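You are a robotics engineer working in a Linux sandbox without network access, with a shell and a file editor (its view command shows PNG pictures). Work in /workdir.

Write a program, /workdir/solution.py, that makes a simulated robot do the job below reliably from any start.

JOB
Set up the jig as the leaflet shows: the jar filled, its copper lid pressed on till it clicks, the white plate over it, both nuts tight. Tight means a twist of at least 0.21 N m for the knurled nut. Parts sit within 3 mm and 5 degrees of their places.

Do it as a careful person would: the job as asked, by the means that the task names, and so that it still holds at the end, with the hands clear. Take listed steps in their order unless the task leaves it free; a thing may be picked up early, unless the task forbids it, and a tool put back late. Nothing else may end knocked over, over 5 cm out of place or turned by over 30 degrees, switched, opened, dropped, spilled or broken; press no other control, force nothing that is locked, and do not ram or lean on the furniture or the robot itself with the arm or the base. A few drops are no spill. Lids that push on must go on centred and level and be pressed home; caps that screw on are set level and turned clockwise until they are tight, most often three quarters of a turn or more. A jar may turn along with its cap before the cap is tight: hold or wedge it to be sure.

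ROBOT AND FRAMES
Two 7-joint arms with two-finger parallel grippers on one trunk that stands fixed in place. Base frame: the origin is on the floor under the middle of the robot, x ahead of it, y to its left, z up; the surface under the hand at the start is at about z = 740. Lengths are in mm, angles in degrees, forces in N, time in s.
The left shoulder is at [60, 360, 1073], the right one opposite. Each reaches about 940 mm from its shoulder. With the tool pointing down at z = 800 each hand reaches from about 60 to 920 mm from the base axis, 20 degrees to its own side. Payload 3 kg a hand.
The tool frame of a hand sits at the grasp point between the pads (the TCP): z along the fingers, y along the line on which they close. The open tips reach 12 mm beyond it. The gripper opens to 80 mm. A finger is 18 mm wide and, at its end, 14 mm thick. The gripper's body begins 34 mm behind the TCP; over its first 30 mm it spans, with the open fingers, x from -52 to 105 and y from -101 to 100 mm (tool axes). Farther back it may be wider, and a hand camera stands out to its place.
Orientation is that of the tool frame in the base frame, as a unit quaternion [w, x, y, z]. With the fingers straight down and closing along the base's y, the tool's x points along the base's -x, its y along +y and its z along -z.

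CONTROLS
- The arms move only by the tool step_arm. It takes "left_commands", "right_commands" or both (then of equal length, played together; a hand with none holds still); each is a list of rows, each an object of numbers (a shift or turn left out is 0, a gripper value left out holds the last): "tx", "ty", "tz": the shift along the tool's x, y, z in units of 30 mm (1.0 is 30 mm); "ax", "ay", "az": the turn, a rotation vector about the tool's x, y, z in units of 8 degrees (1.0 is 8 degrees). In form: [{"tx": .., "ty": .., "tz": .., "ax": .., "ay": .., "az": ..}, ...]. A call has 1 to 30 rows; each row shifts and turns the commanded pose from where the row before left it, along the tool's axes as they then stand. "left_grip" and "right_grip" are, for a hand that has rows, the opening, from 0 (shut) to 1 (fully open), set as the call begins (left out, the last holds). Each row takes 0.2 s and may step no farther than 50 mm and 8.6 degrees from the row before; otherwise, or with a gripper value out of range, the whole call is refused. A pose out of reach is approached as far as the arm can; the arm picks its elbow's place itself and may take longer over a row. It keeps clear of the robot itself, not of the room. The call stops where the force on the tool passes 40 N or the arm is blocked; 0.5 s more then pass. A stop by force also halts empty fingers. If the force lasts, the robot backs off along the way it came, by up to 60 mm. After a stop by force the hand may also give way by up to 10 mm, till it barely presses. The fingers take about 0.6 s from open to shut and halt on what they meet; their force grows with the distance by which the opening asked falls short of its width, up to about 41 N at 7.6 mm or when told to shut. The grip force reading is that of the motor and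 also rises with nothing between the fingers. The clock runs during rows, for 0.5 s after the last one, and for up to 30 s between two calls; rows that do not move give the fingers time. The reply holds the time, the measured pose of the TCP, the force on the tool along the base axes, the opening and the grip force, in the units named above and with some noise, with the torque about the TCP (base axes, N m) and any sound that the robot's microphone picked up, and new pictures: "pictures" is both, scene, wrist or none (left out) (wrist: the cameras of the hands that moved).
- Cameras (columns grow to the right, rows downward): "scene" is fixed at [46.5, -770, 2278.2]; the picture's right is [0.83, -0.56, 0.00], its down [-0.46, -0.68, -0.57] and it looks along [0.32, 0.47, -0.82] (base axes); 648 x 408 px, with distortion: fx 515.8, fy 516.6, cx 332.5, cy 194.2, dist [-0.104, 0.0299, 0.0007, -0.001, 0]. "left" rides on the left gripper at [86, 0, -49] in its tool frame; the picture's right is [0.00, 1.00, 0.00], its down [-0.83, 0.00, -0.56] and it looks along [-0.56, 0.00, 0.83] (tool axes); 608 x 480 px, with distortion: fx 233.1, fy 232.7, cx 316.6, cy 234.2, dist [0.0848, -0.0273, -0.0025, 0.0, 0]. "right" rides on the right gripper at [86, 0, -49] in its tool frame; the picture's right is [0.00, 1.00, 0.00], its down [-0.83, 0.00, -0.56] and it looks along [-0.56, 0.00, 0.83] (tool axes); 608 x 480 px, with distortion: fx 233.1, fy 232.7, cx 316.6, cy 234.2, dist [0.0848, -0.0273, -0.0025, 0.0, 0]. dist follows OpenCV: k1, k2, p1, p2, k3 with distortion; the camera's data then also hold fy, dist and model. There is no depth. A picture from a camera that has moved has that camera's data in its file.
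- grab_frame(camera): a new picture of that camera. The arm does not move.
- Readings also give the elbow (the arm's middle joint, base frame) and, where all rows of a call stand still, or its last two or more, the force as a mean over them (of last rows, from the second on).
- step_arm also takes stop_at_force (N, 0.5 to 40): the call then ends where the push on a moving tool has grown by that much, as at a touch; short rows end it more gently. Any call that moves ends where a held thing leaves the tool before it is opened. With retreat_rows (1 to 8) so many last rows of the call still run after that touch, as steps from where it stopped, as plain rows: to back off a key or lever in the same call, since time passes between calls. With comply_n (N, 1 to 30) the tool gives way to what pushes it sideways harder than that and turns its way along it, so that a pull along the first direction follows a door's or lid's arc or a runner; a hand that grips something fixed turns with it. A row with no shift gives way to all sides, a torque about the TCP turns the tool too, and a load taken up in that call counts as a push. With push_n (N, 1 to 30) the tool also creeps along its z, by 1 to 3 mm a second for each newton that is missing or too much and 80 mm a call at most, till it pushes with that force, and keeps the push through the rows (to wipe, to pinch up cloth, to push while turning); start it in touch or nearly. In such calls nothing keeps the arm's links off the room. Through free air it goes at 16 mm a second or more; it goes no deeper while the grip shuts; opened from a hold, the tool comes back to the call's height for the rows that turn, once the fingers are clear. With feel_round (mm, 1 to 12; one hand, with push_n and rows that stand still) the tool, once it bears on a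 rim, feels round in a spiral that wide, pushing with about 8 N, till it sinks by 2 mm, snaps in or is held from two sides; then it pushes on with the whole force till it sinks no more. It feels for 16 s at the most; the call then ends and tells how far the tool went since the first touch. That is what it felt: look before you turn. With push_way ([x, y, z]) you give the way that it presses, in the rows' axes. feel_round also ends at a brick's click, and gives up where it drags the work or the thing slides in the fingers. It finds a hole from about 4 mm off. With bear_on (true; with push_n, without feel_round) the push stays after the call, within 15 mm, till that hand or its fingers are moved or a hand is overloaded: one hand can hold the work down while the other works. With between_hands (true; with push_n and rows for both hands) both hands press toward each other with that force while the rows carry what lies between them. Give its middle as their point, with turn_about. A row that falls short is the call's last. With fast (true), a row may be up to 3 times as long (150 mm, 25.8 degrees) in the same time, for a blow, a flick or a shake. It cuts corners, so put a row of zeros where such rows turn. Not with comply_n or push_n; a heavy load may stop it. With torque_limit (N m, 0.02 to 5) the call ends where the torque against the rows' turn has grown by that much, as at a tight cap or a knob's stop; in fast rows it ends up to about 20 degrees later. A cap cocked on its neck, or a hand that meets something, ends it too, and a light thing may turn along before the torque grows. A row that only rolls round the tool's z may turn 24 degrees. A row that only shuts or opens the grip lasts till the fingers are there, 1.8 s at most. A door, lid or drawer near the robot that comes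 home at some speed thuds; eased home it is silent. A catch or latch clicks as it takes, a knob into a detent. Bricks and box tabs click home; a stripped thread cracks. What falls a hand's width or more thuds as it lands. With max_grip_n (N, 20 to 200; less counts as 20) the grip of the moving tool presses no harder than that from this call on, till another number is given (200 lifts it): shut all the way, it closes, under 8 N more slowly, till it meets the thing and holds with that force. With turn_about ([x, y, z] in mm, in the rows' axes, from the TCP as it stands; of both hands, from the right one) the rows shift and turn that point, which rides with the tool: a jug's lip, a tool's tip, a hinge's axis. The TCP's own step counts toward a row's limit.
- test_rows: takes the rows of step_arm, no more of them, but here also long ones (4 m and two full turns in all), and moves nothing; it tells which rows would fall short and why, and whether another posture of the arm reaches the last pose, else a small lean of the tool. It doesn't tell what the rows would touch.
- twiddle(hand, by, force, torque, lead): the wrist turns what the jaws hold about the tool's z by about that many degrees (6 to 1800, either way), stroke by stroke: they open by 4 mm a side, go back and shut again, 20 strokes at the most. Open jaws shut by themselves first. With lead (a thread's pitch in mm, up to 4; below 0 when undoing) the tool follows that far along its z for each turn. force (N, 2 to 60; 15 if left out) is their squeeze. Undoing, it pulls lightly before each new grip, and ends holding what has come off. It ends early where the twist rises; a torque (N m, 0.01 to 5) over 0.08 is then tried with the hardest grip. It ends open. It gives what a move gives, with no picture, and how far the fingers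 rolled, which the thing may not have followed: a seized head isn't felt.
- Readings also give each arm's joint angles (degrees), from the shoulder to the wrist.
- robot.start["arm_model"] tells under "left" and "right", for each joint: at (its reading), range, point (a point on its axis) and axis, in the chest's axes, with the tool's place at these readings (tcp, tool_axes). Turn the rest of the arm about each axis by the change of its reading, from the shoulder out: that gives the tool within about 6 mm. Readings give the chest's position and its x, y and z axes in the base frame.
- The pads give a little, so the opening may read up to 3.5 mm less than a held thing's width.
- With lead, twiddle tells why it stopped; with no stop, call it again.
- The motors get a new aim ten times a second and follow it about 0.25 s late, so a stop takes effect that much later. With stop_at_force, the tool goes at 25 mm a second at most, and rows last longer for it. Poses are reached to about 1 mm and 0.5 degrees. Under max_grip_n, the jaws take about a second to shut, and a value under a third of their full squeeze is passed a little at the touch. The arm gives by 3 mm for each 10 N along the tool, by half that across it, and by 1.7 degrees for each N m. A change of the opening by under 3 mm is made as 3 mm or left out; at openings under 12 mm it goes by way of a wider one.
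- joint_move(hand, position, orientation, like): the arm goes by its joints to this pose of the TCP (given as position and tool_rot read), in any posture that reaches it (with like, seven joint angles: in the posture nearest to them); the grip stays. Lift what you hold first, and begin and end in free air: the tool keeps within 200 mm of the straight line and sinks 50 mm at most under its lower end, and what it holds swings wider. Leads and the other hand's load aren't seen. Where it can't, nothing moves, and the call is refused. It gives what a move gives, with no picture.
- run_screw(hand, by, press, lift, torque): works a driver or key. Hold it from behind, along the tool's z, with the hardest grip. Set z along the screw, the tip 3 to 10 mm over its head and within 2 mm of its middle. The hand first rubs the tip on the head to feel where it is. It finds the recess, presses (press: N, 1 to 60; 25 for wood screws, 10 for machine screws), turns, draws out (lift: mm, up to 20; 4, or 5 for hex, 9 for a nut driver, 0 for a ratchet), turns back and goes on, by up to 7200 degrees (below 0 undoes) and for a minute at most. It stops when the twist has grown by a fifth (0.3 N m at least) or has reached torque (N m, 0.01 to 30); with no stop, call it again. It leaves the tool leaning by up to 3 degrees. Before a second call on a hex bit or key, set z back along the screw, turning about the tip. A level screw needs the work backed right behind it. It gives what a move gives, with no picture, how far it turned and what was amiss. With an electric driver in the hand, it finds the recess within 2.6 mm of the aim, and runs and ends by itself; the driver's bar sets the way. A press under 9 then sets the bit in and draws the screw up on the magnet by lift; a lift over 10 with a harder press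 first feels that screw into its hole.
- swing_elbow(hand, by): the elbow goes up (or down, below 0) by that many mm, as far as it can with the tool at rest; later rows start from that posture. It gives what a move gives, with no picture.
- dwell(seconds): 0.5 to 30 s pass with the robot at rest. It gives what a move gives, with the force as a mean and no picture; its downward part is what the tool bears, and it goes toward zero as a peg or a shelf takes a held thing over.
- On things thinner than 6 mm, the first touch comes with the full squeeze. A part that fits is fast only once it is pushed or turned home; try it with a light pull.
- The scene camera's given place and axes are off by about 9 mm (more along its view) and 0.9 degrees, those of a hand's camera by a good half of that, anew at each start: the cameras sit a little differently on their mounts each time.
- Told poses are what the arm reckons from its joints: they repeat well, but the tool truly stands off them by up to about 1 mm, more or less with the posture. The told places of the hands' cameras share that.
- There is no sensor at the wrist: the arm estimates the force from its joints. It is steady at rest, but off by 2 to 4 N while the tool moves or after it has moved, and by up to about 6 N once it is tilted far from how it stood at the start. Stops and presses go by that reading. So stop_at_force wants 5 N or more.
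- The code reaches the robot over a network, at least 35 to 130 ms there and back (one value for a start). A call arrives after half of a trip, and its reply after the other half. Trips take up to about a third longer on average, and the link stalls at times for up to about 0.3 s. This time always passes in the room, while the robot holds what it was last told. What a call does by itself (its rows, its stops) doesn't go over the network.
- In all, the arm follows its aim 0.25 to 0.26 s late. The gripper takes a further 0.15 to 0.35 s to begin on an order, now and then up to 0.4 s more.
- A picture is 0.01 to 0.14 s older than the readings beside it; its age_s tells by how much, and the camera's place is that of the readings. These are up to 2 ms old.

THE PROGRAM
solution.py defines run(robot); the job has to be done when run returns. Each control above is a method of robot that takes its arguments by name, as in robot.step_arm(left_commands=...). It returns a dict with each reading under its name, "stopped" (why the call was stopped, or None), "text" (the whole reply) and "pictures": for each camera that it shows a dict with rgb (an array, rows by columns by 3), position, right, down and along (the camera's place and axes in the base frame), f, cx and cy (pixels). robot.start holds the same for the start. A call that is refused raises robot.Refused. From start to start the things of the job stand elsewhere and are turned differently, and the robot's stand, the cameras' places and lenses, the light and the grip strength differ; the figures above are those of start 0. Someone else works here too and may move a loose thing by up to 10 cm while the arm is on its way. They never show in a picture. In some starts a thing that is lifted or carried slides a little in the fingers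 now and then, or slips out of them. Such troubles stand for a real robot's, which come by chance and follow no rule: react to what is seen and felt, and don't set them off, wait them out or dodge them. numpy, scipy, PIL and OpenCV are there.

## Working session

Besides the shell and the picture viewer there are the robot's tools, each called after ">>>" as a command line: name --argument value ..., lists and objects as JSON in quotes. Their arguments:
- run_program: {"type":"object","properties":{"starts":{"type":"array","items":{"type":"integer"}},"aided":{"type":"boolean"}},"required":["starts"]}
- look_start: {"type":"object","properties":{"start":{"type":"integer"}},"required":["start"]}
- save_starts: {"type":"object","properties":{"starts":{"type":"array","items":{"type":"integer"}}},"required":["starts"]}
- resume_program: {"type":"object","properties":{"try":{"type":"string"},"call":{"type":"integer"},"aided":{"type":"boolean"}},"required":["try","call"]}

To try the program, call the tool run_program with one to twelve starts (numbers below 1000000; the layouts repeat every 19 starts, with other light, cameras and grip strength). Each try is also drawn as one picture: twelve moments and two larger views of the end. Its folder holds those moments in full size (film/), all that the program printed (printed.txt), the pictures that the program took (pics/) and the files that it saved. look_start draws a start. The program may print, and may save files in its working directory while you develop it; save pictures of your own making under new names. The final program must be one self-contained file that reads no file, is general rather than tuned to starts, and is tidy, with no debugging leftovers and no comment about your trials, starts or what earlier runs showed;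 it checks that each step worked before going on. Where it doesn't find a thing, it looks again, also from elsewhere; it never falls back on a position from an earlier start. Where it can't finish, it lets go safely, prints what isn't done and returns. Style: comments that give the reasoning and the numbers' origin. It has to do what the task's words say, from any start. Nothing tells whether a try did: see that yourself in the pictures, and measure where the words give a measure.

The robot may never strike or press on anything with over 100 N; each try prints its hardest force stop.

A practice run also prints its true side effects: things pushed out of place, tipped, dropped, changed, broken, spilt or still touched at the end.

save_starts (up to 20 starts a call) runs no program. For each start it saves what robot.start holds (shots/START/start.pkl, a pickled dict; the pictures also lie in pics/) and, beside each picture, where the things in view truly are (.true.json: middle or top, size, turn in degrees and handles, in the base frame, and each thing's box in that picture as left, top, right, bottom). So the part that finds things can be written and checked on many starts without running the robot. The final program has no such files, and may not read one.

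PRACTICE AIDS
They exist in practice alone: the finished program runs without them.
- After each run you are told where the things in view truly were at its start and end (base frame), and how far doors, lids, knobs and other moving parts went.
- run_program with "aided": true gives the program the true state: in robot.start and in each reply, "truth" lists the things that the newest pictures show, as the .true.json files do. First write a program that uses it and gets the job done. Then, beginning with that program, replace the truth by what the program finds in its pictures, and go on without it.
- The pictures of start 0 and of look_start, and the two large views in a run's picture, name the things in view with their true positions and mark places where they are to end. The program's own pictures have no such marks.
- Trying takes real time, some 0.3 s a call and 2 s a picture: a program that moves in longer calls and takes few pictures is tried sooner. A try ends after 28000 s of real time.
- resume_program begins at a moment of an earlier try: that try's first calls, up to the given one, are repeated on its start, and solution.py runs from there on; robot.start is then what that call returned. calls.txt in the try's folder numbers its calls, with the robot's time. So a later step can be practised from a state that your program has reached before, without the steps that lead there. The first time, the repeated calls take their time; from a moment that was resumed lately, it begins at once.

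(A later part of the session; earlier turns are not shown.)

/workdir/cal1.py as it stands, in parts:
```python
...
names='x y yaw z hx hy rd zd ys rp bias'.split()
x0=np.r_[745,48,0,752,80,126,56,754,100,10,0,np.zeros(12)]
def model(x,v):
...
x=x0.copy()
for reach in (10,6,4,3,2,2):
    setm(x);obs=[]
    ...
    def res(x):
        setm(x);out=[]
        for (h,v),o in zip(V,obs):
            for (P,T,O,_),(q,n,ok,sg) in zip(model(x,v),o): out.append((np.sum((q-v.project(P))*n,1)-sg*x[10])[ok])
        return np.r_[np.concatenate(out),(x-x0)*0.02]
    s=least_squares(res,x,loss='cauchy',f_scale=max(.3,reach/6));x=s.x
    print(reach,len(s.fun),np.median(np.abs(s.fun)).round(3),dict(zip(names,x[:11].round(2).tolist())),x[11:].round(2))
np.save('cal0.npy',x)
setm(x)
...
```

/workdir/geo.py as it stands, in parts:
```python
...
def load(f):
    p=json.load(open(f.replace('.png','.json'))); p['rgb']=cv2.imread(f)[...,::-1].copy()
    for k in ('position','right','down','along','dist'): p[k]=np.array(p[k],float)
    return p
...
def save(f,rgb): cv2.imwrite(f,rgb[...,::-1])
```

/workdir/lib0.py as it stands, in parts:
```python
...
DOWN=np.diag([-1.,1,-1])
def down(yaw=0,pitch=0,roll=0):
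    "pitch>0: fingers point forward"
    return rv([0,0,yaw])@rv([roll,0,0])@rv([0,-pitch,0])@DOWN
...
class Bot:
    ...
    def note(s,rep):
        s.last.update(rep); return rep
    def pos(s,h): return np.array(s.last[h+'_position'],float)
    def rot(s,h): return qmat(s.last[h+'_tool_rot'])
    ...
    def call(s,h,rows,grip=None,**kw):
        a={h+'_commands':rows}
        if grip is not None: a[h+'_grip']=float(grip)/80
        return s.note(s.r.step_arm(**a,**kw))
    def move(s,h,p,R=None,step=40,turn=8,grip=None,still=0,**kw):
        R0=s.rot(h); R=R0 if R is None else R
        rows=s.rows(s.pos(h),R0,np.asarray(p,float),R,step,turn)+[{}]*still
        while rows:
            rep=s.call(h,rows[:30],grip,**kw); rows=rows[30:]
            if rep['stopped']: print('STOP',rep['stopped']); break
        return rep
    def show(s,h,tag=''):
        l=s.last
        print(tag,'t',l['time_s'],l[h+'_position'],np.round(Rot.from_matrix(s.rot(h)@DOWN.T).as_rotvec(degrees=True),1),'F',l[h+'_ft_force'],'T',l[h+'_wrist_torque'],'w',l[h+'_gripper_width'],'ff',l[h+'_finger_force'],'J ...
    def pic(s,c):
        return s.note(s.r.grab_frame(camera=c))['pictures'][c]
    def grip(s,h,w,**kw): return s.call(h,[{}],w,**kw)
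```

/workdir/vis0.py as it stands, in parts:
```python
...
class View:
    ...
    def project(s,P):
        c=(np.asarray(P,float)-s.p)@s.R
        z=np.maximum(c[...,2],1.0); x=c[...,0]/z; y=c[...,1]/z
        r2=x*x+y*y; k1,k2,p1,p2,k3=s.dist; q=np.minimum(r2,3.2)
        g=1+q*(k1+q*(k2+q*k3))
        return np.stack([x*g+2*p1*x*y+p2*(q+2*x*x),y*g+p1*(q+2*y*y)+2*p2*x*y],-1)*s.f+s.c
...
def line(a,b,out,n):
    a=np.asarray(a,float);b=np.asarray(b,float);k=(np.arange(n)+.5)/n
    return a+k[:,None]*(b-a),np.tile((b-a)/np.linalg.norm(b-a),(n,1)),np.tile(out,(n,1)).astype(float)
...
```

```bash
cd /workdir; cat >> vis0.py <<'E'
M0={'left':np.array([2.19,0.09,7.05,0.73,-0.22,-0.16]),'right':np.array([-3.12,-3.32,5.49,-0.38,-0.27,-0.2])}
def V0(run,n,h): return View(geo.load(f'runs/{run}_start0/pics/{n}_{h}.png'),M0[h])
def vslice(v,c,w,z0,z1,res=.1,gain=1.4):
    "picture on the upright plane through c that faces the camera"
    d=np.r_[c[:2]-v.p[:2],0];d/=np.linalg.norm(d);e=np.array([d[1],-d[0],0])
    Z,U=np.meshgrid(np.arange(z1,z0,-res),np.arange(-w,w,res),indexing='ij')
    P=np.r_[c[:2],0]+U[...,None]*e+Z[...,None]*np.array([0,0,1.]);uv=v.project(P).astype(np.float32)
    im=np.clip(cv2.remap(v.rgb,uv[...,0],uv[...,1],cv2.INTER_CUBIC)*gain,0,255).astype(np.uint8)
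    for z in range(int(np.ceil(z0/5))*5,int(z1),5):
        k=int((z1-z)/res);cv2.line(im,(0,k),(8,k),(255,0,0))
        if z%10==0: cv2.putText(im,str(z),(9,k+4),0,.35,(255,0,0))
    for u in range(-int(w//5)*5,int(w),5):
        k=int((u+w)/res);cv2.line(im,(k,0),(k,14 if u==0 else 7),(255,0,0))
    return im
E
python3 - <<'E'
s=open('cal1.py').read()
s=s.replace("x0=np.r_[745,48,0,752,80,126,56,754,100,10,0,np.zeros(12)]","x0=np.r_[740,50,0,750,79,126,55,754,96,10,0,M0['left'],M0['right']]")
s=s.replace("(x-x0)*0.02]","(x-x0)*np.r_[np.full(11,.02),np.full(12,1000)]]").replace("np.save('cal0.npy',x)","").replace("(10,6,4,3,2,2)","(4,3,2,2)").replace("loss='cauchy'","loss='soft_l1'")
open('cal3.py','w').write(s)
E
python3 cal3.py | sed -n '4,30p'; python3 - <<'E'
from vis0 import *
ims=[]
for v,c in ((V0('005','020','left'),(740,146)),(V0('005','023','left'),(740,146)),(V0('005','017','left'),(740,146)),(V0('005','070','right'),(740,146)),(V0('005','051','right'),(740,-45)),(V0('005','048','right'),(740,-45)),(V0('003','017','left'),(740,-45))):
    ims.append(vslice(v,np.array(c,float),14,860,955,.125)); print(v.p)
geo.save('v/a.png',np.hstack(ims))
E
```

```text
2 2808 0.307 {'x': 740.23, 'y': 50.32, 'yaw': -0.02, 'z': 750.22, 'hx': 78.34, 'hy': 125.43, 'rd': 54.48, 'zd': 755.84, 'ys': 95.6, 'rp': 10.06, 'bias': -0.14} [ 2.19  0.09  7.05  0.77 -0.22 -0.16 -3.12 -3.32  5.49 -0.38 -0.23 -0.2 ]
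0 [-0.02, 0.55, -0.41, 0.07, -0.18, -0.24] 0.24
0 [-0.06, 0.18, 0.04, -0.07, 0.6] 0.13
0 [-0.2, 0.59, 0.13, -0.05, -0.01, 0.21] 0.24
0 [-0.12, 0.72, -0.92, 0.53, -0.33, 1.12] 0.75
0 [0.18, 0.68, -0.58, 0.13, -0.3, 0.21] 0.42
0 [0.99, 1.25, -0.21, 0.62, -0.54, -0.65] 0.87
0 [-0.2, 0.74, -0.04, -0.17, 0.15, 0.32] 0.28
0 [-0.35, 0.78, 0.01, -0.06, -0.03, None] 0.32
0 [-0.3, 0.66, 0.25, -0.05, 0.47, 1.91] 0.39
0 [0.67, 0.77, 0.14, 0.16, 0.03, None] 0.54
1 [0.07, -0.53, 0.1, 0.1, 0.92, -0.16] 0.24
1 [-0.04, -0.42, -0.33, 0.46, 0.05] 0.3
1 [0.02, -0.36, -0.37, -0.22, 0.22, -0.09] 0.26
1 [0.16, -0.99, 0.16, 0.49, 1.24, -0.45] 0.53
1 [0.21, -0.37, -0.01, 0.25, 0.71, -0.06] 0.22
1 [0.53, -0.21, 0.07, 0.37, 1.09, -0.11] 0.28
1 [0.19, -0.38, 0.15, -0.04, 0.8, -0.11] 0.25
1 [-0.06, -0.37, -0.34, -0.19, 0.36, 0.01] 0.25
1 [-0.19, -0.24, -0.28, -0.19, -0.16, -0.12] 0.22
1 [-0.29, -0.95, 0.59, -0.46, 0.37, 0.55] 0.55
[ 667.73323219  149.37531842 1029.511414  ]
[ 710.4005075   217.69624224 1028.91081268]
[514.75873278  63.35843632 936.20872853]
[ 563.41297968 -103.49581938 1032.99693276]
[ 663.41915347  -58.79688782 1025.78669382]
[510.60035842  -3.22158121 934.8484659 ]
[ 736.178944    111.38185204 1092.13534777]
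```

View /workdir/v/a.png

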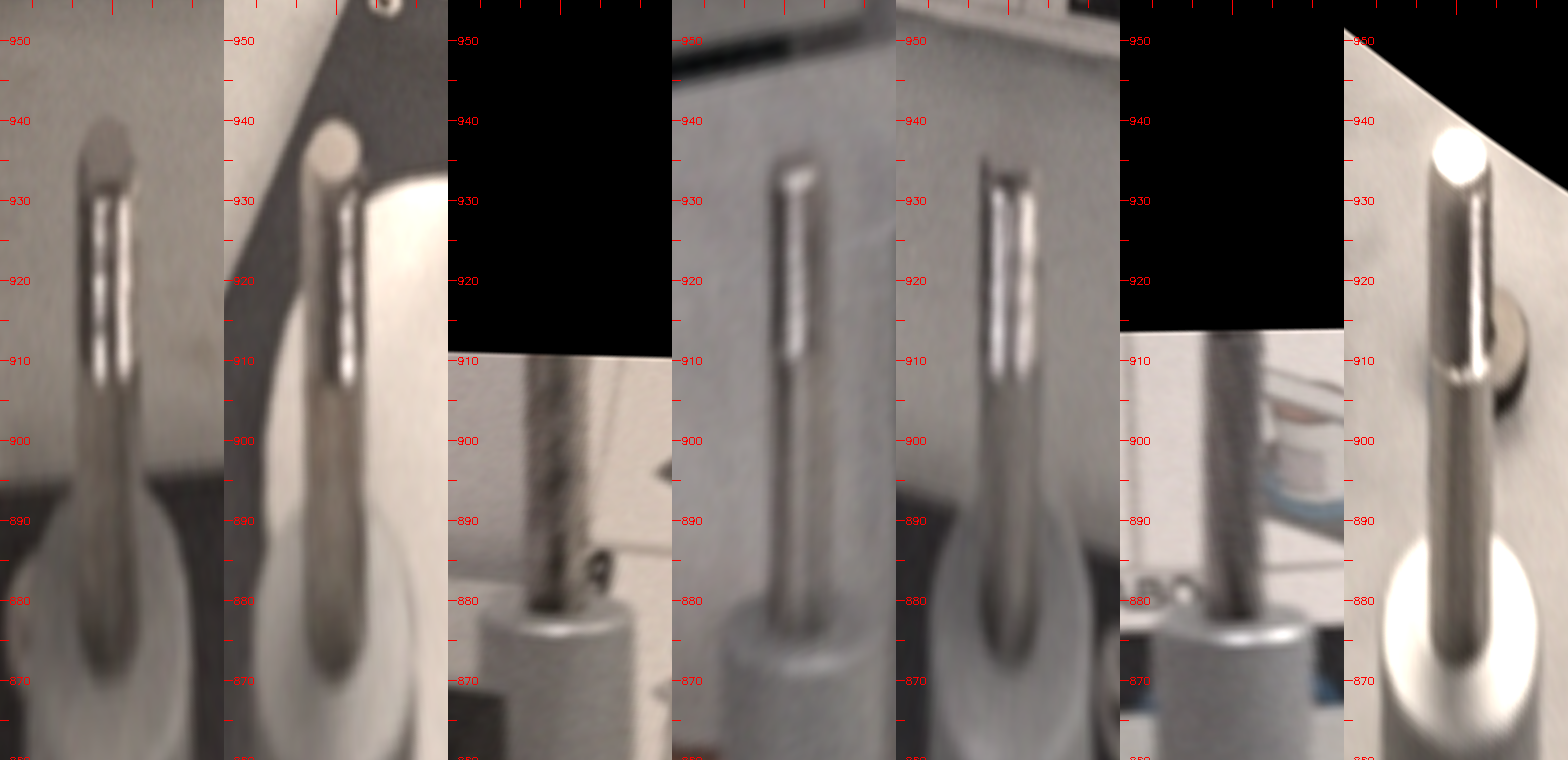

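```bash
cd /workdir; cat >> lib0.py <<'E'
def ypr(R):
    e=Rot.from_matrix(R@DOWN.T).as_euler('ZXY',degrees=True); return np.array([e[0],-e[2],e[1]])
def rows2(p,R,p1,R1,step=40,turn=8):
    a0,a1=ypr(R),ypr(R1)
    n=max(1,int(np.ceil(max(np.linalg.norm(p1-p)/step,np.linalg.norm(a1-a0)/turn))));out=[];Rc=R
    for i in range(1,n+1):
        Rn=down(*(a0+(a1-a0)*i/n));t=Rc.T@(p1-p)/n/30;a=Rot.from_matrix(Rc.T@Rn).as_rotvec(degrees=True)/8
        out.append(dict(zip(('tx','ty','tz','ax','ay','az'),map(float,[*t,*a]))));Rc=Rn
    return out
Bot.rows=lambda s,*a:rows2(*a)
def truth(b,c='left',name=''):
    rep=b.r.grab_frame(camera=c)
    for t in rep.get('truth',[]):
        if name in t['name']: print('   TRUE',t['name'],t['centre'],'yaw',t['yaw'],'tilt',t['tilt'],t['foot_top_z'])
def extra(rep):
    keys=('time_s','left_','right_','chest','left joints','right joints')
    print('   TXT',[l for l in rep['text'].split('\n') if not l.startswith(keys)],{k:v for k,v in rep.items() if not k.startswith(keys) and k not in('text','pictures','truth')})
E
cat > exp.py <<'E'
def run(robot):
    b=Bot(robot);h='right'
    b.move('left',[600,350,1100],down())
    T=np.array([786,-197,800.]);R=down(90)
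    b.move(h,T+[0,0,200],R,grip=40);b.move(h,T,R);b.show(h)
    b.call(h,[{}]*2);b.show(h,'zero')
    b.note(robot.dwell(seconds=1));b.show(h,'dwell')
    for i in range(3): b.move(h,T,R);b.show(h,'again')
    for i in range(4): b.call(h,[{'tx':.01}]);b.show(h,'+.3 in -y')
    for i in range(4): b.call(h,[{'ty':.01}]);b.show(h,'+.3 in -x')
    b.move(h,[786,-197,756],R,step=10);b.show(h)
    extra(b.grip(h,0));b.show(h,'grip')
    b.move(h,[786,-197,800],R,step=10,still=3);b.show(h);truth(b,h,'ring')
    b.move(h,[786,-197,1000],R);b.move(h,[679,50,1000],R);b.move(h,[679,50,790],R);b.move(h,[679,50,790],R);b.show(h);truth(b,h,'ring')
    extra(b.move(h,[679,50,760],R,step=3,stop_at_force=8));b.show(h);truth(b,h,'ring')
    b.grip(h,30);b.show(h);truth(b,h,'ring')
    b.move(h,[679,50,1000]);truth(b,h,'ring');b.move(h,[550,-250,1050],down())
    h='left';R=down(-90)
    b.move(h,[751,288,1000],R,grip=30);b.move(h,[751,288,920],R);truth(b,h,'jar');b.move(h,[751,288,874],R,step=10);b.show(h)
    extra(b.grip(h,0));b.show(h,'grip');truth(b,h,'jar')
    b.move(h,[751,288,900],R,step=10,still=3);b.show(h);truth(b,h,'jar')
    b.move(h,[751,288,1090],R);b.move(h,[687,50,1090],R);b.move(h,[687,50,915],R);b.move(h,[687,50,915],R);b.show(h);truth(b,h,'jar')
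    extra(b.move(h,[687,50,880],R,step=3,stop_at_force=8));b.show(h);truth(b,h,'jar')
    b.grip(h,25);b.show(h);truth(b,h,'jar')
    b.move(h,[687,50,1000]);truth(b,h,'')
E
cat lib0.py exp.py > solution.py
```

```text
(no output)
```

>>> run_program --starts '[0]' --aided true

```text
start 0: the program ran to its end; ended at 60 s after 51 calls; force stops 0; side effects: none; picture: runs/006_start0/film.png
truly, at the start (base frame, mm): nest ring middle [847.0, -197.0, 749.0], turned -87.0 degrees; sample jar middle [804.0, 288.0, 811.0], turned -93.0 degrees; white hold-down plate middle [623.0, -185.0, 759.0], turned -87.0 degrees; sample bundle middle [593.0, 373.0, 795.0], turned -76.0 degrees; sample bundle middle [672.0, 378.0, 795.0], turned -93.0 degrees; sample bundle middle [798.0, 405.0, 795.0], turned -75.0 degrees; black spacer middle [795.0, -95.0, 752.0], turned -103.0 degrees; thick washer middle [739.0, -190.0, 744.0], turned -121.0 degrees; black spacer middle [755.0, -94.0, 752.0], turned -112.0 degrees; thick washer middle [719.0, -311.0, 744.0], turned -70.0 degrees; copper sample lid middle [598.0, 219.0, 747.0], turned -93.0 degrees; knurled nut middle [771.0, -340.0, 748.0], turned -84.0 degrees; knurled nut middle [823.0, -324.0, 748.0], turned -81.0 degrees; plate rest middle [623.0, -185.0, 747.0], turned -87.0 degrees
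truly, at the end (base frame, mm): nest ring middle [740.0, 50.0, 761.0], turned -87.0 degrees; sample jar middle [740.0, 50.0, 827.0], turned -94.0 degrees; white hold-down plate middle [623.0, -185.0, 759.0], turned -87.0 degrees; sample bundle middle [593.0, 373.0, 795.0], turned -76.0 degrees; sample bundle middle [672.0, 378.0, 795.0], turned -93.0 degrees; sample bundle middle [798.0, 405.0, 795.0], turned -75.0 degrees; black spacer middle [795.0, -95.0, 752.0], turned -103.0 degrees; thick washer middle [739.0, -190.0, 744.0], turned -121.0 degrees; black spacer middle [755.0, -94.0, 752.0], turned -112.0 degrees; thick washer middle [719.0, -311.0, 744.0], turned -70.0 degrees; copper sample lid middle [598.0, 219.0, 747.0], turned -93.0 degrees; knurled nut middle [771.0, -340.0, 748.0], turned -84.0 degrees; knurled nut middle [823.0, -324.0, 748.0], turned -81.0 degrees; plate rest middle [623.0, -185.0, 747.0], turned -87.0 degrees; leaflet middle [1048.0, 33.0, 873.0], turned -93.0 degrees
TRUE sample jar [740.0, 51.0, 851.0] yaw -94.0 tilt 1 [778.0, 923.0]
STOP stopped in row 12 (left hand): the force on the tool changed by as much as was asked; the commanded pose now lies on the row's line, as far along as the tool got
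   TXT ["stopped in row 12 (left hand): the force on the tool changed by as much as was asked; the commanded pose now lies on the row's line, as far along as the tool got"] {'stopped': "stopped in row 12 (left hand): the force on the tool changed by as much as was asked; the commanded pose now lies on the row's line, as far along as the tool got", 'stopped in row 12 (left hand)': "the force on the tool changed by as much as was asked; the commanded pose now lies on the row's line, as far along as the tool got"}
 t 57.3 [687.8, 49.4, 890.0] [  0.1  -0.5 -89.8] F [-3.5, 0.4, 0.0] T [-0.03, -0.55, 0.11] w 1.6 ff 41.2 J [18.1, 38.3, 9.9, 90.6, -7.9, 51.2, -59.0] stopped in row 12 (left hand): the force on the tool changed by as much as was asked; the commanded pose now lies on the row's line, as far along as the tool got
   TRUE sample jar [741.0, 50.0, 827.0] yaw -94.0 tilt 0 [756.0, 898.0]
 t 58.7 [687.1, 50.3, 890.2] [  0.1  -0.5 -89.8] F [-2.9, -0.1, 1.0] T [0.04, -0.45, 0.03] w 24.4 ff 0.0 J [18.1, 38.2, 9.9, 90.9, -7.9, 51.1, -59.0] None
   TRUE sample jar [740.0, 50.0, 827.0] yaw -94.0 tilt 0 [756.0, 898.0]
   TRUE nest ring [740.0, 50.0, 761.0] yaw -87.0 tilt 0 [752.0, 770.0]
   TRUE sample jar [740.0, 50.0, 827.0] yaw -94.0 tilt 0 [756.0, 898.0]
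   TRUE white hold-down plate [623.0, -185.0, 759.0] yaw -87.0 tilt 0 [754.0, 764.0]
   TRUE sample bundle [593.0, 373.0, 795.0] yaw -76.0 tilt 0 [740.0, 850.0]
   TRUE sample bundle [672.0, 378.0, 795.0] yaw -93.0 tilt 0 [740.0, 850.0]
   TRUE sample bundle [798.0, 405.0, 795.0] yaw -75.0 tilt 0 [740.0, 850.0]
   TRUE black spacer [795.0, -95.0, 752.0] yaw -103.0 tilt 0 [740.0, 765.0]
   TRUE thick washer [739.0, -190.0, 744.0] yaw -121.0 tilt 0 [740.0, 748.0]
   TRUE black spacer [755.0, -94.0, 752.0] yaw -112.0 tilt 0 [740.0, 765.0]
   TRUE thick washer [719.0, -311.0, 744.0] yaw -70.0 tilt 0 [740.0, 748.0]
   TRUE copper sample lid [598.0, 219.0, 747.0] yaw -93.0 tilt 0 [740.0, 754.0]
   TRUE knurled nut [771.0, -340.0, 748.0] yaw -84.0 tilt 0 [740.0, 757.0]
   TRUE knurled nut [823.0, -324.0, 748.0] yaw -81.0 tilt 0 [740.0, 757.0]
   TRUE plate rest [623.0, -185.0, 747.0] yaw -87.0 tilt 0 [740.0, 754.0]
   TRUE leaflet [1048.0, 33.0, 873.0] yaw -93.0 tilt 0 [740.0, 1005.0]
```

```bash
cd /workdir; cut -c1-150 runs/006_start0/printed.txt | sed 's/ J \[.*//'
```

```text
 t 6.4 [786.0, -197.1, 800.8] [ 0.1  0.1 90. ] F [-2.0, 0.2, -1.4] T [-0.14, 0.08, 0.1] w 40.0 ff 0.0
zero t 7.4 [785.7, -197.3, 800.5] [ 0.1  0.1 90. ] F [-2.1, 0.0, -2.2] T [-0.08, 0.05, 0.15] w 40.0 ff 0.0
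dwell t 9.0 [785.7, -197.3, 800.4] [ 0.1  0.1 90. ] F [-2.2, -0.1, -2.1] T [-0.06, 0.07, 0.14] w 40.0 ff 0.0
again t 10.0 [786.4, -197.0, 800.2] [ 0.1  0.1 90. ] F [-2.2, -0.1, -1.5] T [0.01, 0.01, 0.1] w 40.0 ff 0.1
again t 10.8 [786.1, -197.0, 799.0] [-0.5  0.  90. ] F [-2.5, -0.4, -1.3] T [0.03, 0.02, 0.16] w 40.0 ff 0.1
again t 11.6 [785.7, -196.5, 800.7] [ 0.1 -0.5 90. ] F [-1.6, -0.2, -0.4] T [0.0, 0.1, 0.18] w 40.0 ff 0.0
+.3 in -y t 12.4 [785.7, -196.8, 800.6] [ 0.1 -0.5 90. ] F [-1.6, -0.3, -0.4] T [0.01, 0.09, 0.18] w 40.0 ff 0.0
+.3 in -y t 13.2 [785.7, -196.8, 800.6] [ 0.1 -0.5 90. ] F [-1.7, -0.3, -0.4] T [0.02, 0.07, 0.18] w 40.0 ff 0.0
+.3 in -y t 14.0 [785.7, -197.9, 800.5] [ 0.1 -0.5 90. ] F [-2.5, 0.0, 0.3] T [-0.02, -0.11, 0.17] w 40.0 ff 0.2
+.3 in -y t 14.8 [785.6, -197.4, 800.5] [ 0.1 -0.5 90. ] F [-2.6, -0.2, 0.2] T [0.05, -0.14, 0.16] w 40.0 ff 0.1
+.3 in -x t 15.7 [785.2, -198.3, 800.5] [ 0.1 -0.5 90. ] F [-2.4, 0.5, -0.1] T [0.02, -0.11, 0.18] w 40.0 ff 0.0
+.3 in -x t 16.5 [785.2, -198.2, 800.5] [ 0.1 -0.5 90. ] F [-2.3, 0.5, -0.1] T [0.02, -0.11, 0.16] w 40.0 ff 0.1
+.3 in -x t 17.3 [785.2, -198.2, 800.5] [ 0.1 -0.5 90. ] F [-2.3, 0.4, -0.1] T [0.01, -0.12, 0.17] w 40.0 ff 0.1
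+.3 in -x t 18.1 [784.3, -197.8, 800.5] [ 0.1 -0.5 90. ] F [-1.7, 0.9, -0.4] T [-0.05, -0.03, 0.14] w 40.0 ff 0.1
 t 19.7 [785.8, -197.4, 755.6] [ 0.1  0.1 90. ] F [-2.0, 2.0, -1.9] T [-0.06, -0.08, 0.04] w 40.0 ff 0.1
   TXT [] {'stopped': None}
grip t 20.9 [785.9, -197.4, 755.7] [ 0.1  0.1 90. ] F [-2.3, 1.6, -2.2] T [-0.04, -0.13, 0.02] w 11.2 ff 41.3
 t 23.1 [786.1, -197.1, 800.2] [ 0.3  0.3 90. ] F [-0.3, 0.4, -2.4] T [-0.17, 0.24, -0.2] w 11.2 ff 41.1
   TRUE nest ring [847.0, -197.0, 793.0] yaw -87.0 tilt 0 [784.0, 802.0]
 t 29.8 [678.8, 50.2, 789.9] [ 0.1  0.3 90. ] F [-1.6, 1.8, -2.5] T [-0.41, 0.1, 0.24] w 11.2 ff 41.3
   TRUE nest ring [740.0, 50.0, 783.0] yaw -87.0 tilt 0 [773.0, 792.0]
STOP stopped in row 10 (right hand): the force on the tool changed by as much as was asked; the commanded pose now lies on the row's line, as far alon
   TXT ["stopped in row 10 (right hand): the force on the tool changed by as much as was asked; the commanded pose now lies on the row's line, as far 
 t 32.5 [678.6, 50.0, 768.6] [ 0.1  0.1 90. ] F [-0.6, 1.6, -1.6] T [-0.3, 0.39, 0.17] w 11.2 ff 40.7
   TRUE nest ring [740.0, 50.0, 761.0] yaw -87.0 tilt 0 [752.0, 771.0]
 t 33.7 [678.6, 50.0, 768.6] [ 0.1  0.1 90. ] F [-0.2, 1.5, -1.3] T [-0.26, 0.34, 0.12] w 30.0 ff 0.0
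   TRUE nest ring [739.0, 50.0, 761.0] yaw -87.0 tilt 0 [752.0, 770.0]
   TRUE nest ring [739.0, 50.0, 761.0] yaw -87.0 tilt 0 [752.0, 770.0]
   TRUE sample jar [804.0, 288.0, 811.0] yaw -93.0 tilt 0 [740.0, 882.0]
 t 44.9 [751.1, 287.2, 874.2] [ -0.3  -0.  -90.3] F [-3.3, 0.9, 0.0] T [-0.01, -0.44, 0.12] w 30.0 ff 0.2
   TXT [] {'stopped': None}
grip t 46.1 [751.3, 287.6, 874.1] [ -0.1  -0.3 -90.2] F [-4.0, -0.2, 0.6] T [0.11, -0.58, 0.1] w 1.6 ff 41.4
   TRUE sample jar [805.0, 288.0, 811.0] yaw -94.0 tilt 0 [740.0, 882.0]
 t 48.0 [751.3, 287.9, 900.2] [ -0.1  -0.  -90.2] F [-2.6, 1.3, -1.4] T [0.06, -0.26, -0.13] w 1.6 ff 41.2
   TRUE sample jar [804.0, 288.0, 836.0] yaw -94.0 tilt 1 [764.0, 908.0]
 t 54.3 [687.2, 50.1, 914.2] [  0.4   0.4 -90. ] F [-3.0, 0.2, -1.2] T [0.04, -0.4, 0.06] w 1.6 ff 41.5
   TRUE sample jar [740.0, 51.0, 851.0] yaw -94.0 tilt 1 [778.0, 923.0]
STOP stopped in row 12 (left hand): the force on the tool changed by as much as was asked; the commanded pose now lies on the row's line, as far along
   TXT ["stopped in row 12 (left hand): the force on the tool changed by as much as was asked; the commanded pose now lies on the row's line, as far a
 t 57.3 [687.8, 49.4, 890.0] [  0.1  -0.5 -89.8] F [-3.5, 0.4, 0.0] T [-0.03, -0.55, 0.11] w 1.6 ff 41.2
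   TRUE sample jar [741.0, 50.0, 827.0] yaw -94.0 tilt 0 [756.0, 898.0]
 t 58.7 [687.1, 50.3, 890.2] [  0.1  -0.5 -89.8] F [-2.9, -0.1, 1.0] T [0.04, -0.45, 0.03] w 24.4 ff 0.0
   TRUE sample jar [740.0, 50.0, 827.0] yaw -94.0 tilt 0 [756.0, 898.0]
   TRUE nest ring [740.0, 50.0, 761.0] yaw -87.0 tilt 0 [752.0, 770.0]
   TRUE sample jar [740.0, 50.0, 827.0] yaw -94.0 tilt 0 [756.0, 898.0]
   TRUE white hold-down plate [623.0, -185.0, 759.0] yaw -87.0 tilt 0 [754.0, 764.0]
   TRUE sample bundle [593.0, 373.0, 795.0] yaw -76.0 tilt 0 [740.0, 850.0]
   TRUE sample bundle [672.0, 378.0, 795.0] yaw -93.0 tilt 0 [740.0, 850.0]
   TRUE sample bundle [798.0, 405.0, 795.0] yaw -75.0 tilt 0 [740.0, 850.0]
   TRUE black spacer [795.0, -95.0, 752.0] yaw -103.0 tilt 0 [740.0, 765.0]
   TRUE thick washer [739.0, -190.0, 744.0] yaw -121.0 tilt 0 [740.0, 748.0]
   TRUE black spacer [755.0, -94.0, 752.0] yaw -112.0 tilt 0 [740.0, 765.0]
   TRUE thick washer [719.0, -311.0, 744.0] yaw -70.0 tilt 0 [740.0, 748.0]
   TRUE copper sample lid [598.0, 219.0, 747.0] yaw -93.0 tilt 0 [740.0, 754.0]
   TRUE knurled nut [771.0, -340.0, 748.0] yaw -84.0 tilt 0 [740.0, 757.0]
   TRUE knurled nut [823.0, -324.0, 748.0] yaw -81.0 tilt 0 [740.0, 757.0]
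   TRUE plate rest [623.0, -185.0, 747.0] yaw -87.0 tilt 0 [740.0, 754.0]
   TRUE leaflet [1048.0, 33.0, 873.0] yaw -93.0 tilt 0 [740.0, 1005.0]
```

```bash
cd /workdir; python3 - <<'E'
s=open('lib0.py').read()
s+='''
def _move(s,h,p,R=None,step=40,turn=8,grip=None,still=0,**kw):
    if not hasattr(s,'cmd'): s.cmd={}
    p0,R0=s.cmd.get(h,(s.pos(h),s.rot(h))); R=R0 if R is None else R; p=np.asarray(p,float)
    rows=rows2(p0,R0,p,R,step,turn)+[{}]*still
    s.cmd[h]=(p,R)
    while rows:
        rep=s.call(h,rows[:30],grip,**kw); rows=rows[30:]
        if rep['stopped'] or 'out of reach' in rep['text']:
            extra(rep); d=(p-p0)/(np.linalg.norm(p-p0)+1e-9); s.cmd[h]=(p0+d*((s.pos(h)-p0)@d),R); break
    return rep
Bot.move=_move
def extra(rep):
    keys=('time_s','left_','right_','chest','left joints','right joints')
    t=[l for l in rep['text'].split('\\n') if not l.startswith(keys)]
    if t: print('   TXT',t)
def _show(s,h,tag=''):
    l=s.last
    print(tag,l['time_s'],l[h+'_position'],ypr(s.rot(h)).round(1),'F',l[h+'_ft_force'],'T',l[h+'_wrist_torque'],'w',l[h+'_gripper_width'],'ff',l[h+'_finger_force'])
Bot.show=_show
def truth(b,c='left',name='',near=None):
    rep=b.r.grab_frame(camera=c)
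    for t in rep.get('truth',[]):
        if name in t['name'] and (near is None or np.linalg.norm(np.array(t['centre'][:2])-near)<60): print('   TRUE',t['name'],t['centre'],'yaw',t['yaw'],'tilt',t['tilt'],t['foot_top_z'])
'''
open('lib0.py','w').write(s)
E
cat > exp.py <<'E'
def run(robot):
    b=Bot(robot);h='left';C=np.array([740,50.]);print(list(robot.start.keys())[-4:])
    for (x,y),az,r,yaw in (((593,373),60,27,60),((672,378),-60,27,-60),((798,405),180,22,0)):
        b.move(h,[x,y,1040],down(0),grip=70);b.move(h,[x,y,880]);b.pic(h);b.move(h,[x,y,848],step=10)
        extra(b.grip(h,0,max_grip_n=20));b.show(h,'grip');w=b.last['left_gripper_width']
        b.move(h,[x,y,870],step=10,still=3);b.show(h);truth(b,h,'bundle',(x,y))
        t=C+r*np.array([np.cos(np.radians(az)),np.sin(np.radians(az))])
        b.move(h,[x,y,1065]);b.move(h,[*t,1065],down(yaw));b.move(h,[*t,1015]);truth(b,h,'bundle',C)
        b.move(h,[*t,910],step=15,stop_at_force=6);b.move(h,[*t,860],step=4,stop_at_force=6);b.show(h,'down');truth(b,h,'bundle',C)
        extra(b.grip(h,w+7));b.show(h,'open');truth(b,h,'bundle',C)
        b.move(h,[*t,920],step=8);b.move(h,[*t,1040]);truth(b,h,'bundle',C)
    b.move(h,[598,219,1040],down(0),grip=50);b.move(h,[598,219,790]);b.move(h,[598,219,745],step=3,stop_at_force=6);b.show(h,'floor')
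    z=b.pos(h)[2]+1;b.move(h,[598,219,z])
    extra(b.call(h,[{}]*4,80,max_grip_n=200));b.show(h,'spread');truth(b,h,'lid')
    b.move(h,[598,219,790],step=8,still=3);b.show(h);truth(b,h,'lid')
E
cat lib0.py exp.py > solution.py
```

```text
(no output)
```

>>> resume_program --try "006_start0" --call 51 --aided true

```text
start 0: the program ran to its end; ended at 157 s after 65 calls; force stops 0; side effects: jig lid is still touched; picture: runs/007_start0/film.png
truly, at the start (base frame, mm): nest ring middle [847.0, -197.0, 749.0], turned -87.0 degrees; sample jar middle [804.0, 288.0, 811.0], turned -93.0 degrees; white hold-down plate middle [623.0, -185.0, 759.0], turned -87.0 degrees; sample bundle middle [593.0, 373.0, 795.0], turned -76.0 degrees; sample bundle middle [672.0, 378.0, 795.0], turned -93.0 degrees; sample bundle middle [798.0, 405.0, 795.0], turned -75.0 degrees; black spacer middle [795.0, -95.0, 752.0], turned -103.0 degrees; thick washer middle [739.0, -190.0, 744.0], turned -121.0 degrees; black spacer middle [755.0, -94.0, 752.0], turned -112.0 degrees; thick washer middle [719.0, -311.0, 744.0], turned -70.0 degrees; copper sample lid middle [598.0, 219.0, 747.0], turned -93.0 degrees; knurled nut middle [771.0, -340.0, 748.0], turned -84.0 degrees; knurled nut middle [823.0, -324.0, 748.0], turned -81.0 degrees; plate rest middle [623.0, -185.0, 747.0], turned -87.0 degrees
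truly, at the end (base frame, mm): nest ring middle [740.0, 50.0, 761.0], turned -87.0 degrees; sample jar middle [739.0, 50.0, 827.0], turned -95.0 degrees; white hold-down plate middle [623.0, -185.0, 759.0], turned -87.0 degrees; sample bundle middle [754.0, 75.0, 815.0], turned -14.0 degrees; sample bundle middle [754.0, 27.0, 815.0], turned -161.0 degrees; sample bundle middle [718.0, 51.0, 815.0], turned -74.0 degrees; black spacer middle [795.0, -95.0, 752.0], turned -103.0 degrees; thick washer middle [739.0, -190.0, 744.0], turned -121.0 degrees; black spacer middle [755.0, -94.0, 752.0], turned -112.0 degrees; thick washer middle [719.0, -311.0, 744.0], turned -70.0 degrees; copper sample lid middle [598.0, 219.0, 782.0], turned -93.0 degrees; knurled nut middle [771.0, -340.0, 748.0], turned -84.0 degrees; knurled nut middle [823.0, -324.0, 748.0], turned -81.0 degrees; plate rest middle [623.0, -185.0, 747.0], turned -87.0 degrees
e [756.0, 73.0, 815.0] yaw -14.0 tilt 0 [760.0, 870.0]
   TRUE sample bundle [754.0, 25.0, 815.0] yaw -158.0 tilt 0 [760.0, 870.0]
   TRUE sample bundle [756.0, 73.0, 815.0] yaw -14.0 tilt 0 [760.0, 870.0]
   TRUE sample bundle [754.0, 25.0, 815.0] yaw -158.0 tilt 0 [760.0, 870.0]
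grip 121.0 [797.0, 404.8, 848.6] [-0.1 -0.1 -0.2] F [-2.3, 0.9, 1.5] T [0.03, -0.31, 0.19] w 42.0 ff 21.2
 122.8 [796.8, 404.8, 870.1] [-0.1 -0.1 -0.2] F [-1.7, -0.6, -2.3] T [0.22, -0.3, -0.21] w 42.0 ff 20.4
   TRUE sample bundle [798.0, 405.0, 817.0] yaw -75.0 tilt 0 [762.0, 872.0]
   TRUE sample bundle [756.0, 73.0, 815.0] yaw -14.0 tilt 0 [760.0, 870.0]
   TRUE sample bundle [754.0, 25.0, 815.0] yaw -158.0 tilt 0 [760.0, 870.0]
   TRUE sample bundle [720.0, 50.0, 962.0] yaw -75.0 tilt 0 [906.0, 1017.0]
   TXT ["stopped in row 10 (left hand): the force on the tool changed by as much as was asked; the commanded pose now lies on the row's line, as far along as the tool got"]
down 135.8 [717.2, 48.9, 881.3] [0.6 0.  0.3] F [-3.8, 0.4, 0.5] T [0.23, -0.41, 0.22] w 42.0 ff 21.2
   TRUE sample bundle [755.0, 74.0, 815.0] yaw -15.0 tilt 0 [760.0, 870.0]
   TRUE sample bundle [754.0, 25.0, 815.0] yaw -162.0 tilt 0 [760.0, 870.0]
   TRUE sample bundle [719.0, 49.0, 828.0] yaw -74.0 tilt 1 [773.0, 883.0]
open 137.7 [717.6, 49.3, 883.5] [ 0.3  0.1 -0. ] F [-4.9, -0.5, 3.8] T [0.21, -0.4, 0.39] w 46.4 ff 0.1
   TRUE sample bundle [754.0, 74.0, 815.0] yaw -15.0 tilt 0 [760.0, 870.0]
   TRUE sample bundle [753.0, 26.0, 815.0] yaw -162.0 tilt 0 [760.0, 870.0]
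   TRUE sample bundle [718.0, 50.0, 815.0] yaw -75.0 tilt 0 [760.0, 870.0]
   TRUE sample bundle [754.0, 75.0, 815.0] yaw -14.0 tilt 0 [760.0, 870.0]
   TRUE sample bundle [754.0, 27.0, 815.0] yaw -161.0 tilt 0 [760.0, 870.0]
   TRUE sample bundle [718.0, 51.0, 815.0] yaw -74.0 tilt 0 [760.0, 870.0]
   TXT ["stopped in row 14 (left hand): the force on the tool changed by as much as was asked; the commanded pose now lies on the row's line, as far along as the tool got"]
floor 148.0 [597.0, 218.8, 754.2] [-0.2 -0.2 -0.1] F [-2.9, 1.2, 0.1] T [0.02, -0.39, 0.2] w 48.8 ff 0.1
spread 155.0 [596.5, 218.9, 755.1] [-0.2 -0.2 -0.1] F [-3.2, 1.2, -0.8] T [0.03, -0.39, 0.15] w 71.2 ff 0.1
   TRUE copper sample lid [598.0, 219.0, 747.0] yaw -93.0 tilt 0 [740.0, 755.0]
 157.3 [597.1, 218.7, 790.2] [-0.2 -0.2 -0.1] F [-2.8, 0.0, -2.5] T [0.1, -0.34, -0.23] w 71.2 ff 0.0
   TRUE copper sample lid [598.0, 219.0, 782.0] yaw -93.0 tilt 0 [775.0, 790.0]
```

```bash
cd /workdir; cut -c1-170 runs/007*/printed.txt; ls runs/007*/pics/*.png
```

```text
['taken', 'truth', 'pictures', 'arm_model']
grip 68.7 [592.6, 373.1, 848.2] [ 0.1 -0.2  0.1] F [-3.5, -0.1, 2.0] T [0.19, -0.43, 0.12] w 42.0 ff 19.3
 70.5 [591.9, 373.0, 869.9] [ 0.1 -0.2  0.1] F [-2.5, 0.8, -2.2] T [-0.04, -0.41, -0.24] w 42.0 ff 19.5
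   TRUE sample bundle [592.0, 373.0, 817.0] yaw -76.0 tilt 0 [762.0, 872.0]
   TRUE sample bundle [754.0, 73.0, 961.0] yaw -17.0 tilt 0 [906.0, 1016.0]
   TXT ["stopped in row 9 (left hand): the force on the tool changed by as much as was asked; the commanded pose now lies on the row's line, as far along as the tool got"
down 83.0 [753.2, 73.0, 883.6] [60. -0.  0.] F [-1.2, 2.1, -1.7] T [-0.06, -0.23, -0.05] w 42.0 ff 19.1
   TRUE sample bundle [754.0, 73.0, 831.0] yaw -17.0 tilt 0 [775.0, 886.0]
open 84.6 [753.7, 72.4, 885.8] [59.9  0.1 -0.1] F [-3.4, 0.2, 2.8] T [0.1, -0.42, -0.06] w 48.8 ff 0.0
   TRUE sample bundle [757.0, 78.0, 816.0] yaw -13.0 tilt 2 [760.0, 871.0]
   TRUE sample bundle [756.0, 77.0, 815.0] yaw -14.0 tilt 0 [760.0, 870.0]
grip 95.0 [671.2, 377.8, 849.0] [-0.1 -0.2 -0.3] F [-2.5, 0.7, 0.2] T [-0.02, -0.26, 0.0] w 43.2 ff 20.1
 96.8 [671.0, 377.8, 871.1] [-0.1 -0.2 -0.3] F [-2.5, 0.3, -2.4] T [0.06, -0.37, -0.1] w 43.2 ff 19.9
   TRUE sample bundle [672.0, 378.0, 817.0] yaw -93.0 tilt 0 [762.0, 872.0]
   TRUE sample bundle [756.0, 77.0, 815.0] yaw -14.0 tilt 0 [760.0, 870.0]
   TRUE sample bundle [754.0, 26.0, 961.0] yaw -153.0 tilt 0 [906.0, 1016.0]
   TXT ["stopped in row 7 (left hand): the force on the tool changed by as much as was asked; the commanded pose now lies on the row's line, as far along as the tool got"
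down 109.1 [753.0, 26.2, 891.7] [-59.9  -0.1  -0.2] F [-0.6, 0.4, 0.0] T [0.08, -0.21, 0.1] w 42.8 ff 17.6
   TRUE sample bundle [755.0, 76.0, 815.0] yaw -13.0 tilt 0 [760.0, 870.0]
   TRUE sample bundle [754.0, 25.0, 838.0] yaw -158.0 tilt 0 [783.0, 893.0]
open 110.5 [753.0, 26.1, 892.1] [-59.9  -0.1  -0.2] F [-0.8, 0.9, 0.9] T [0.02, -0.19, 0.04] w 49.6 ff 0.1
   TRUE sample bundle [756.0, 73.0, 815.0] yaw -14.0 tilt 0 [760.0, 870.0]
   TRUE sample bundle [754.0, 25.0, 815.0] yaw -158.0 tilt 0 [760.0, 870.0]
   TRUE sample bundle [756.0, 73.0, 815.0] yaw -14.0 tilt 0 [760.0, 870.0]
   TRUE sample bundle [754.0, 25.0, 815.0] yaw -158.0 tilt 0 [760.0, 870.0]
grip 121.0 [797.0, 404.8, 848.6] [-0.1 -0.1 -0.2] F [-2.3, 0.9, 1.5] T [0.03, -0.31, 0.19] w 42.0 ff 21.2
 122.8 [796.8, 404.8, 870.1] [-0.1 -0.1 -0.2] F [-1.7, -0.6, -2.3] T [0.22, -0.3, -0.21] w 42.0 ff 20.4
   TRUE sample bundle [798.0, 405.0, 817.0] yaw -75.0 tilt 0 [762.0, 872.0]
   TRUE sample bundle [756.0, 73.0, 815.0] yaw -14.0 tilt 0 [760.0, 870.0]
   TRUE sample bundle [754.0, 25.0, 815.0] yaw -158.0 tilt 0 [760.0, 870.0]
   TRUE sample bundle [720.0, 50.0, 962.0] yaw -75.0 tilt 0 [906.0, 1017.0]
   TXT ["stopped in row 10 (left hand): the force on the tool changed by as much as was asked; the commanded pose now lies on the row's line, as far along as the tool got
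down 135.8 [717.2, 48.9, 881.3] [0.6 0.  0.3] F [-3.8, 0.4, 0.5] T [0.23, -0.41, 0.22] w 42.0 ff 21.2
   TRUE sample bundle [755.0, 74.0, 815.0] yaw -15.0 tilt 0 [760.0, 870.0]
   TRUE sample bundle [754.0, 25.0, 815.0] yaw -162.0 tilt 0 [760.0, 870.0]
   TRUE sample bundle [719.0, 49.0, 828.0] yaw -74.0 tilt 1 [773.0, 883.0]
open 137.7 [717.6, 49.3, 883.5] [ 0.3  0.1 -0. ] F [-4.9, -0.5, 3.8] T [0.21, -0.4, 0.39] w 46.4 ff 0.1
   TRUE sample bundle [754.0, 74.0, 815.0] yaw -15.0 tilt 0 [760.0, 870.0]
   TRUE sample bundle [753.0, 26.0, 815.0] yaw -162.0 tilt 0 [760.0, 870.0]
   TRUE sample bundle [718.0, 50.0, 815.0] yaw -75.0 tilt 0 [760.0, 870.0]
   TRUE sample bundle [754.0, 75.0, 815.0] yaw -14.0 tilt 0 [760.0, 870.0]
   TRUE sample bundle [754.0, 27.0, 815.0] yaw -161.0 tilt 0 [760.0, 870.0]
   TRUE sample bundle [718.0, 51.0, 815.0] yaw -74.0 tilt 0 [760.0, 870.0]
   TXT ["stopped in row 14 (left hand): the force on the tool changed by as much as was asked; the commanded pose now lies on the row's line, as far along as the tool got
floor 148.0 [597.0, 218.8, 754.2] [-0.2 -0.2 -0.1] F [-2.9, 1.2, 0.1] T [0.02, -0.39, 0.2] w 48.8 ff 0.1
spread 155.0 [596.5, 218.9, 755.1] [-0.2 -0.2 -0.1] F [-3.2, 1.2, -0.8] T [0.03, -0.39, 0.15] w 71.2 ff 0.1
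   TRUE copper sample lid [598.0, 219.0, 747.0] yaw -93.0 tilt 0 [740.0, 755.0]
 157.3 [597.1, 218.7, 790.2] [-0.2 -0.2 -0.1] F [-2.8, 0.0, -2.5] T [0.1, -0.34, -0.23] w 71.2 ff 0.0
   TRUE copper sample lid [598.0, 219.0, 782.0] yaw -93.0 tilt 0 [775.0, 790.0]
runs/007_start0/pics/062_left.png
runs/007_start0/pics/066_left.png
runs/007_start0/pics/071_left.png
runs/007_start0/pics/076_left.png
runs/007_start0/pics/080_left.png
runs/007_start0/pics/082_left.png
runs/007_start0/pics/085_left.png
runs/007_start0/pics/089_left.png
runs/007_start0/pics/094_left.png
runs/007_start0/pics/099_left.png
runs/007_start0/pics/103_left.png
runs/007_start0/pics/105_left.png
runs/007_start0/pics/108_left.png
runs/007_start0/pics/112_left.png
runs/007_start0/pics/117_left.png
runs/007_start0/pics/121_left.png
runs/007_start0/pics/125_left.png
runs/007_start0/pics/127_left.png
runs/007_start0/pics/131_left.png
runs/007_start0/pics/138_left.png
runs/007_start0/pics/141_left.png
```

```bash
cd /workdir; tail -1 runs/007_start0/calls.txt; cat > exp.py <<'E'
def run(robot):
    b=Bot(robot);h='left';C=np.array([740,50.])
    b.note(robot.dwell(seconds=.5))
    b.move(h,[598,219,1000],down(0));b.move(h,[738.7,50,1000]);b.move(h,[738.7,50,925],still=2);b.show(h);truth(b,h,'lid')
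    b.move(h,[738.7,50,890],step=2,stop_at_force=6);b.show(h,'touch');truth(b,h,'lid')
    for f in (10,20,30):
        extra(b.call(h,[{}]*8,push_n=f));b.show(h,f'push{f}');truth(b,h,'lid');truth(b,h,'jar')
    b.cmd={};b.grip(h,50);b.move(h,[738.7,50,1000],down(0));truth(b,h,'lid');b.move(h,[600,350,1050])
    h='right'
    # spacer on right stud
    b.move(h,[795,-95,1000],down(20),grip=40);b.move(h,[795,-95,1000],down(60));b.move(h,[795,-95,790],stop_at_force=10);b.pic(h);b.move(h,[795,-95,764],step=10,stop_at_force=10)
    b.grip(h,0,max_grip_n=200);b.show(h,'grip');truth(b,h,'spacer')
    b.move(h,[795,-95,980]);b.move(h,[740,-46,980],down(0));b.move(h,[740,-46,966],still=2);b.show(h);truth(b,h,'spacer',(740,-46))
    b.move(h,[740,-46,900],step=3,stop_at_force=6);b.show(h,'down');truth(b,h,'spacer',(740,-46))
    b.grip(h,35);b.move(h,[740,-46,980]);truth(b,h,'spacer',(740,-46))
    for name,(x,y),z in (('washer',(739,-190),752.5),('nut',(771,-340),756)):
        b.move(h,[x,y,980],down(0),grip=50);b.move(h,[x,y,790]);b.pic(h);b.move(h,[x,y,z],step=10,stop_at_force=6);b.pic(h)
        b.grip(h,0);b.show(h,'grip');b.move(h,[x,y,800]);truth(b,h,name,(x,y));b.move(h,[x,y,z],step=10);b.grip(h,50);b.move(h,[x,y,800])
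    b.move(h,[623,-185,900],down(93),grip=80);b.pic(h);b.move(h,[623,-185,790]);b.move(h,[623,-185,763],step=10)
    b.grip(h,0);b.show(h,'grip');b.move(h,[623,-185,800]);truth(b,h,'plate')
    b.move(h,[623,-185,980]);b.move(h,[740,50,980],down(90));b.move(h,[740,50,952],still=2);b.show(h);truth(b,h,'plate')
E
cat lib0.py exp.py > solution.py
```

```text
116 157.4 s grab_frame
```

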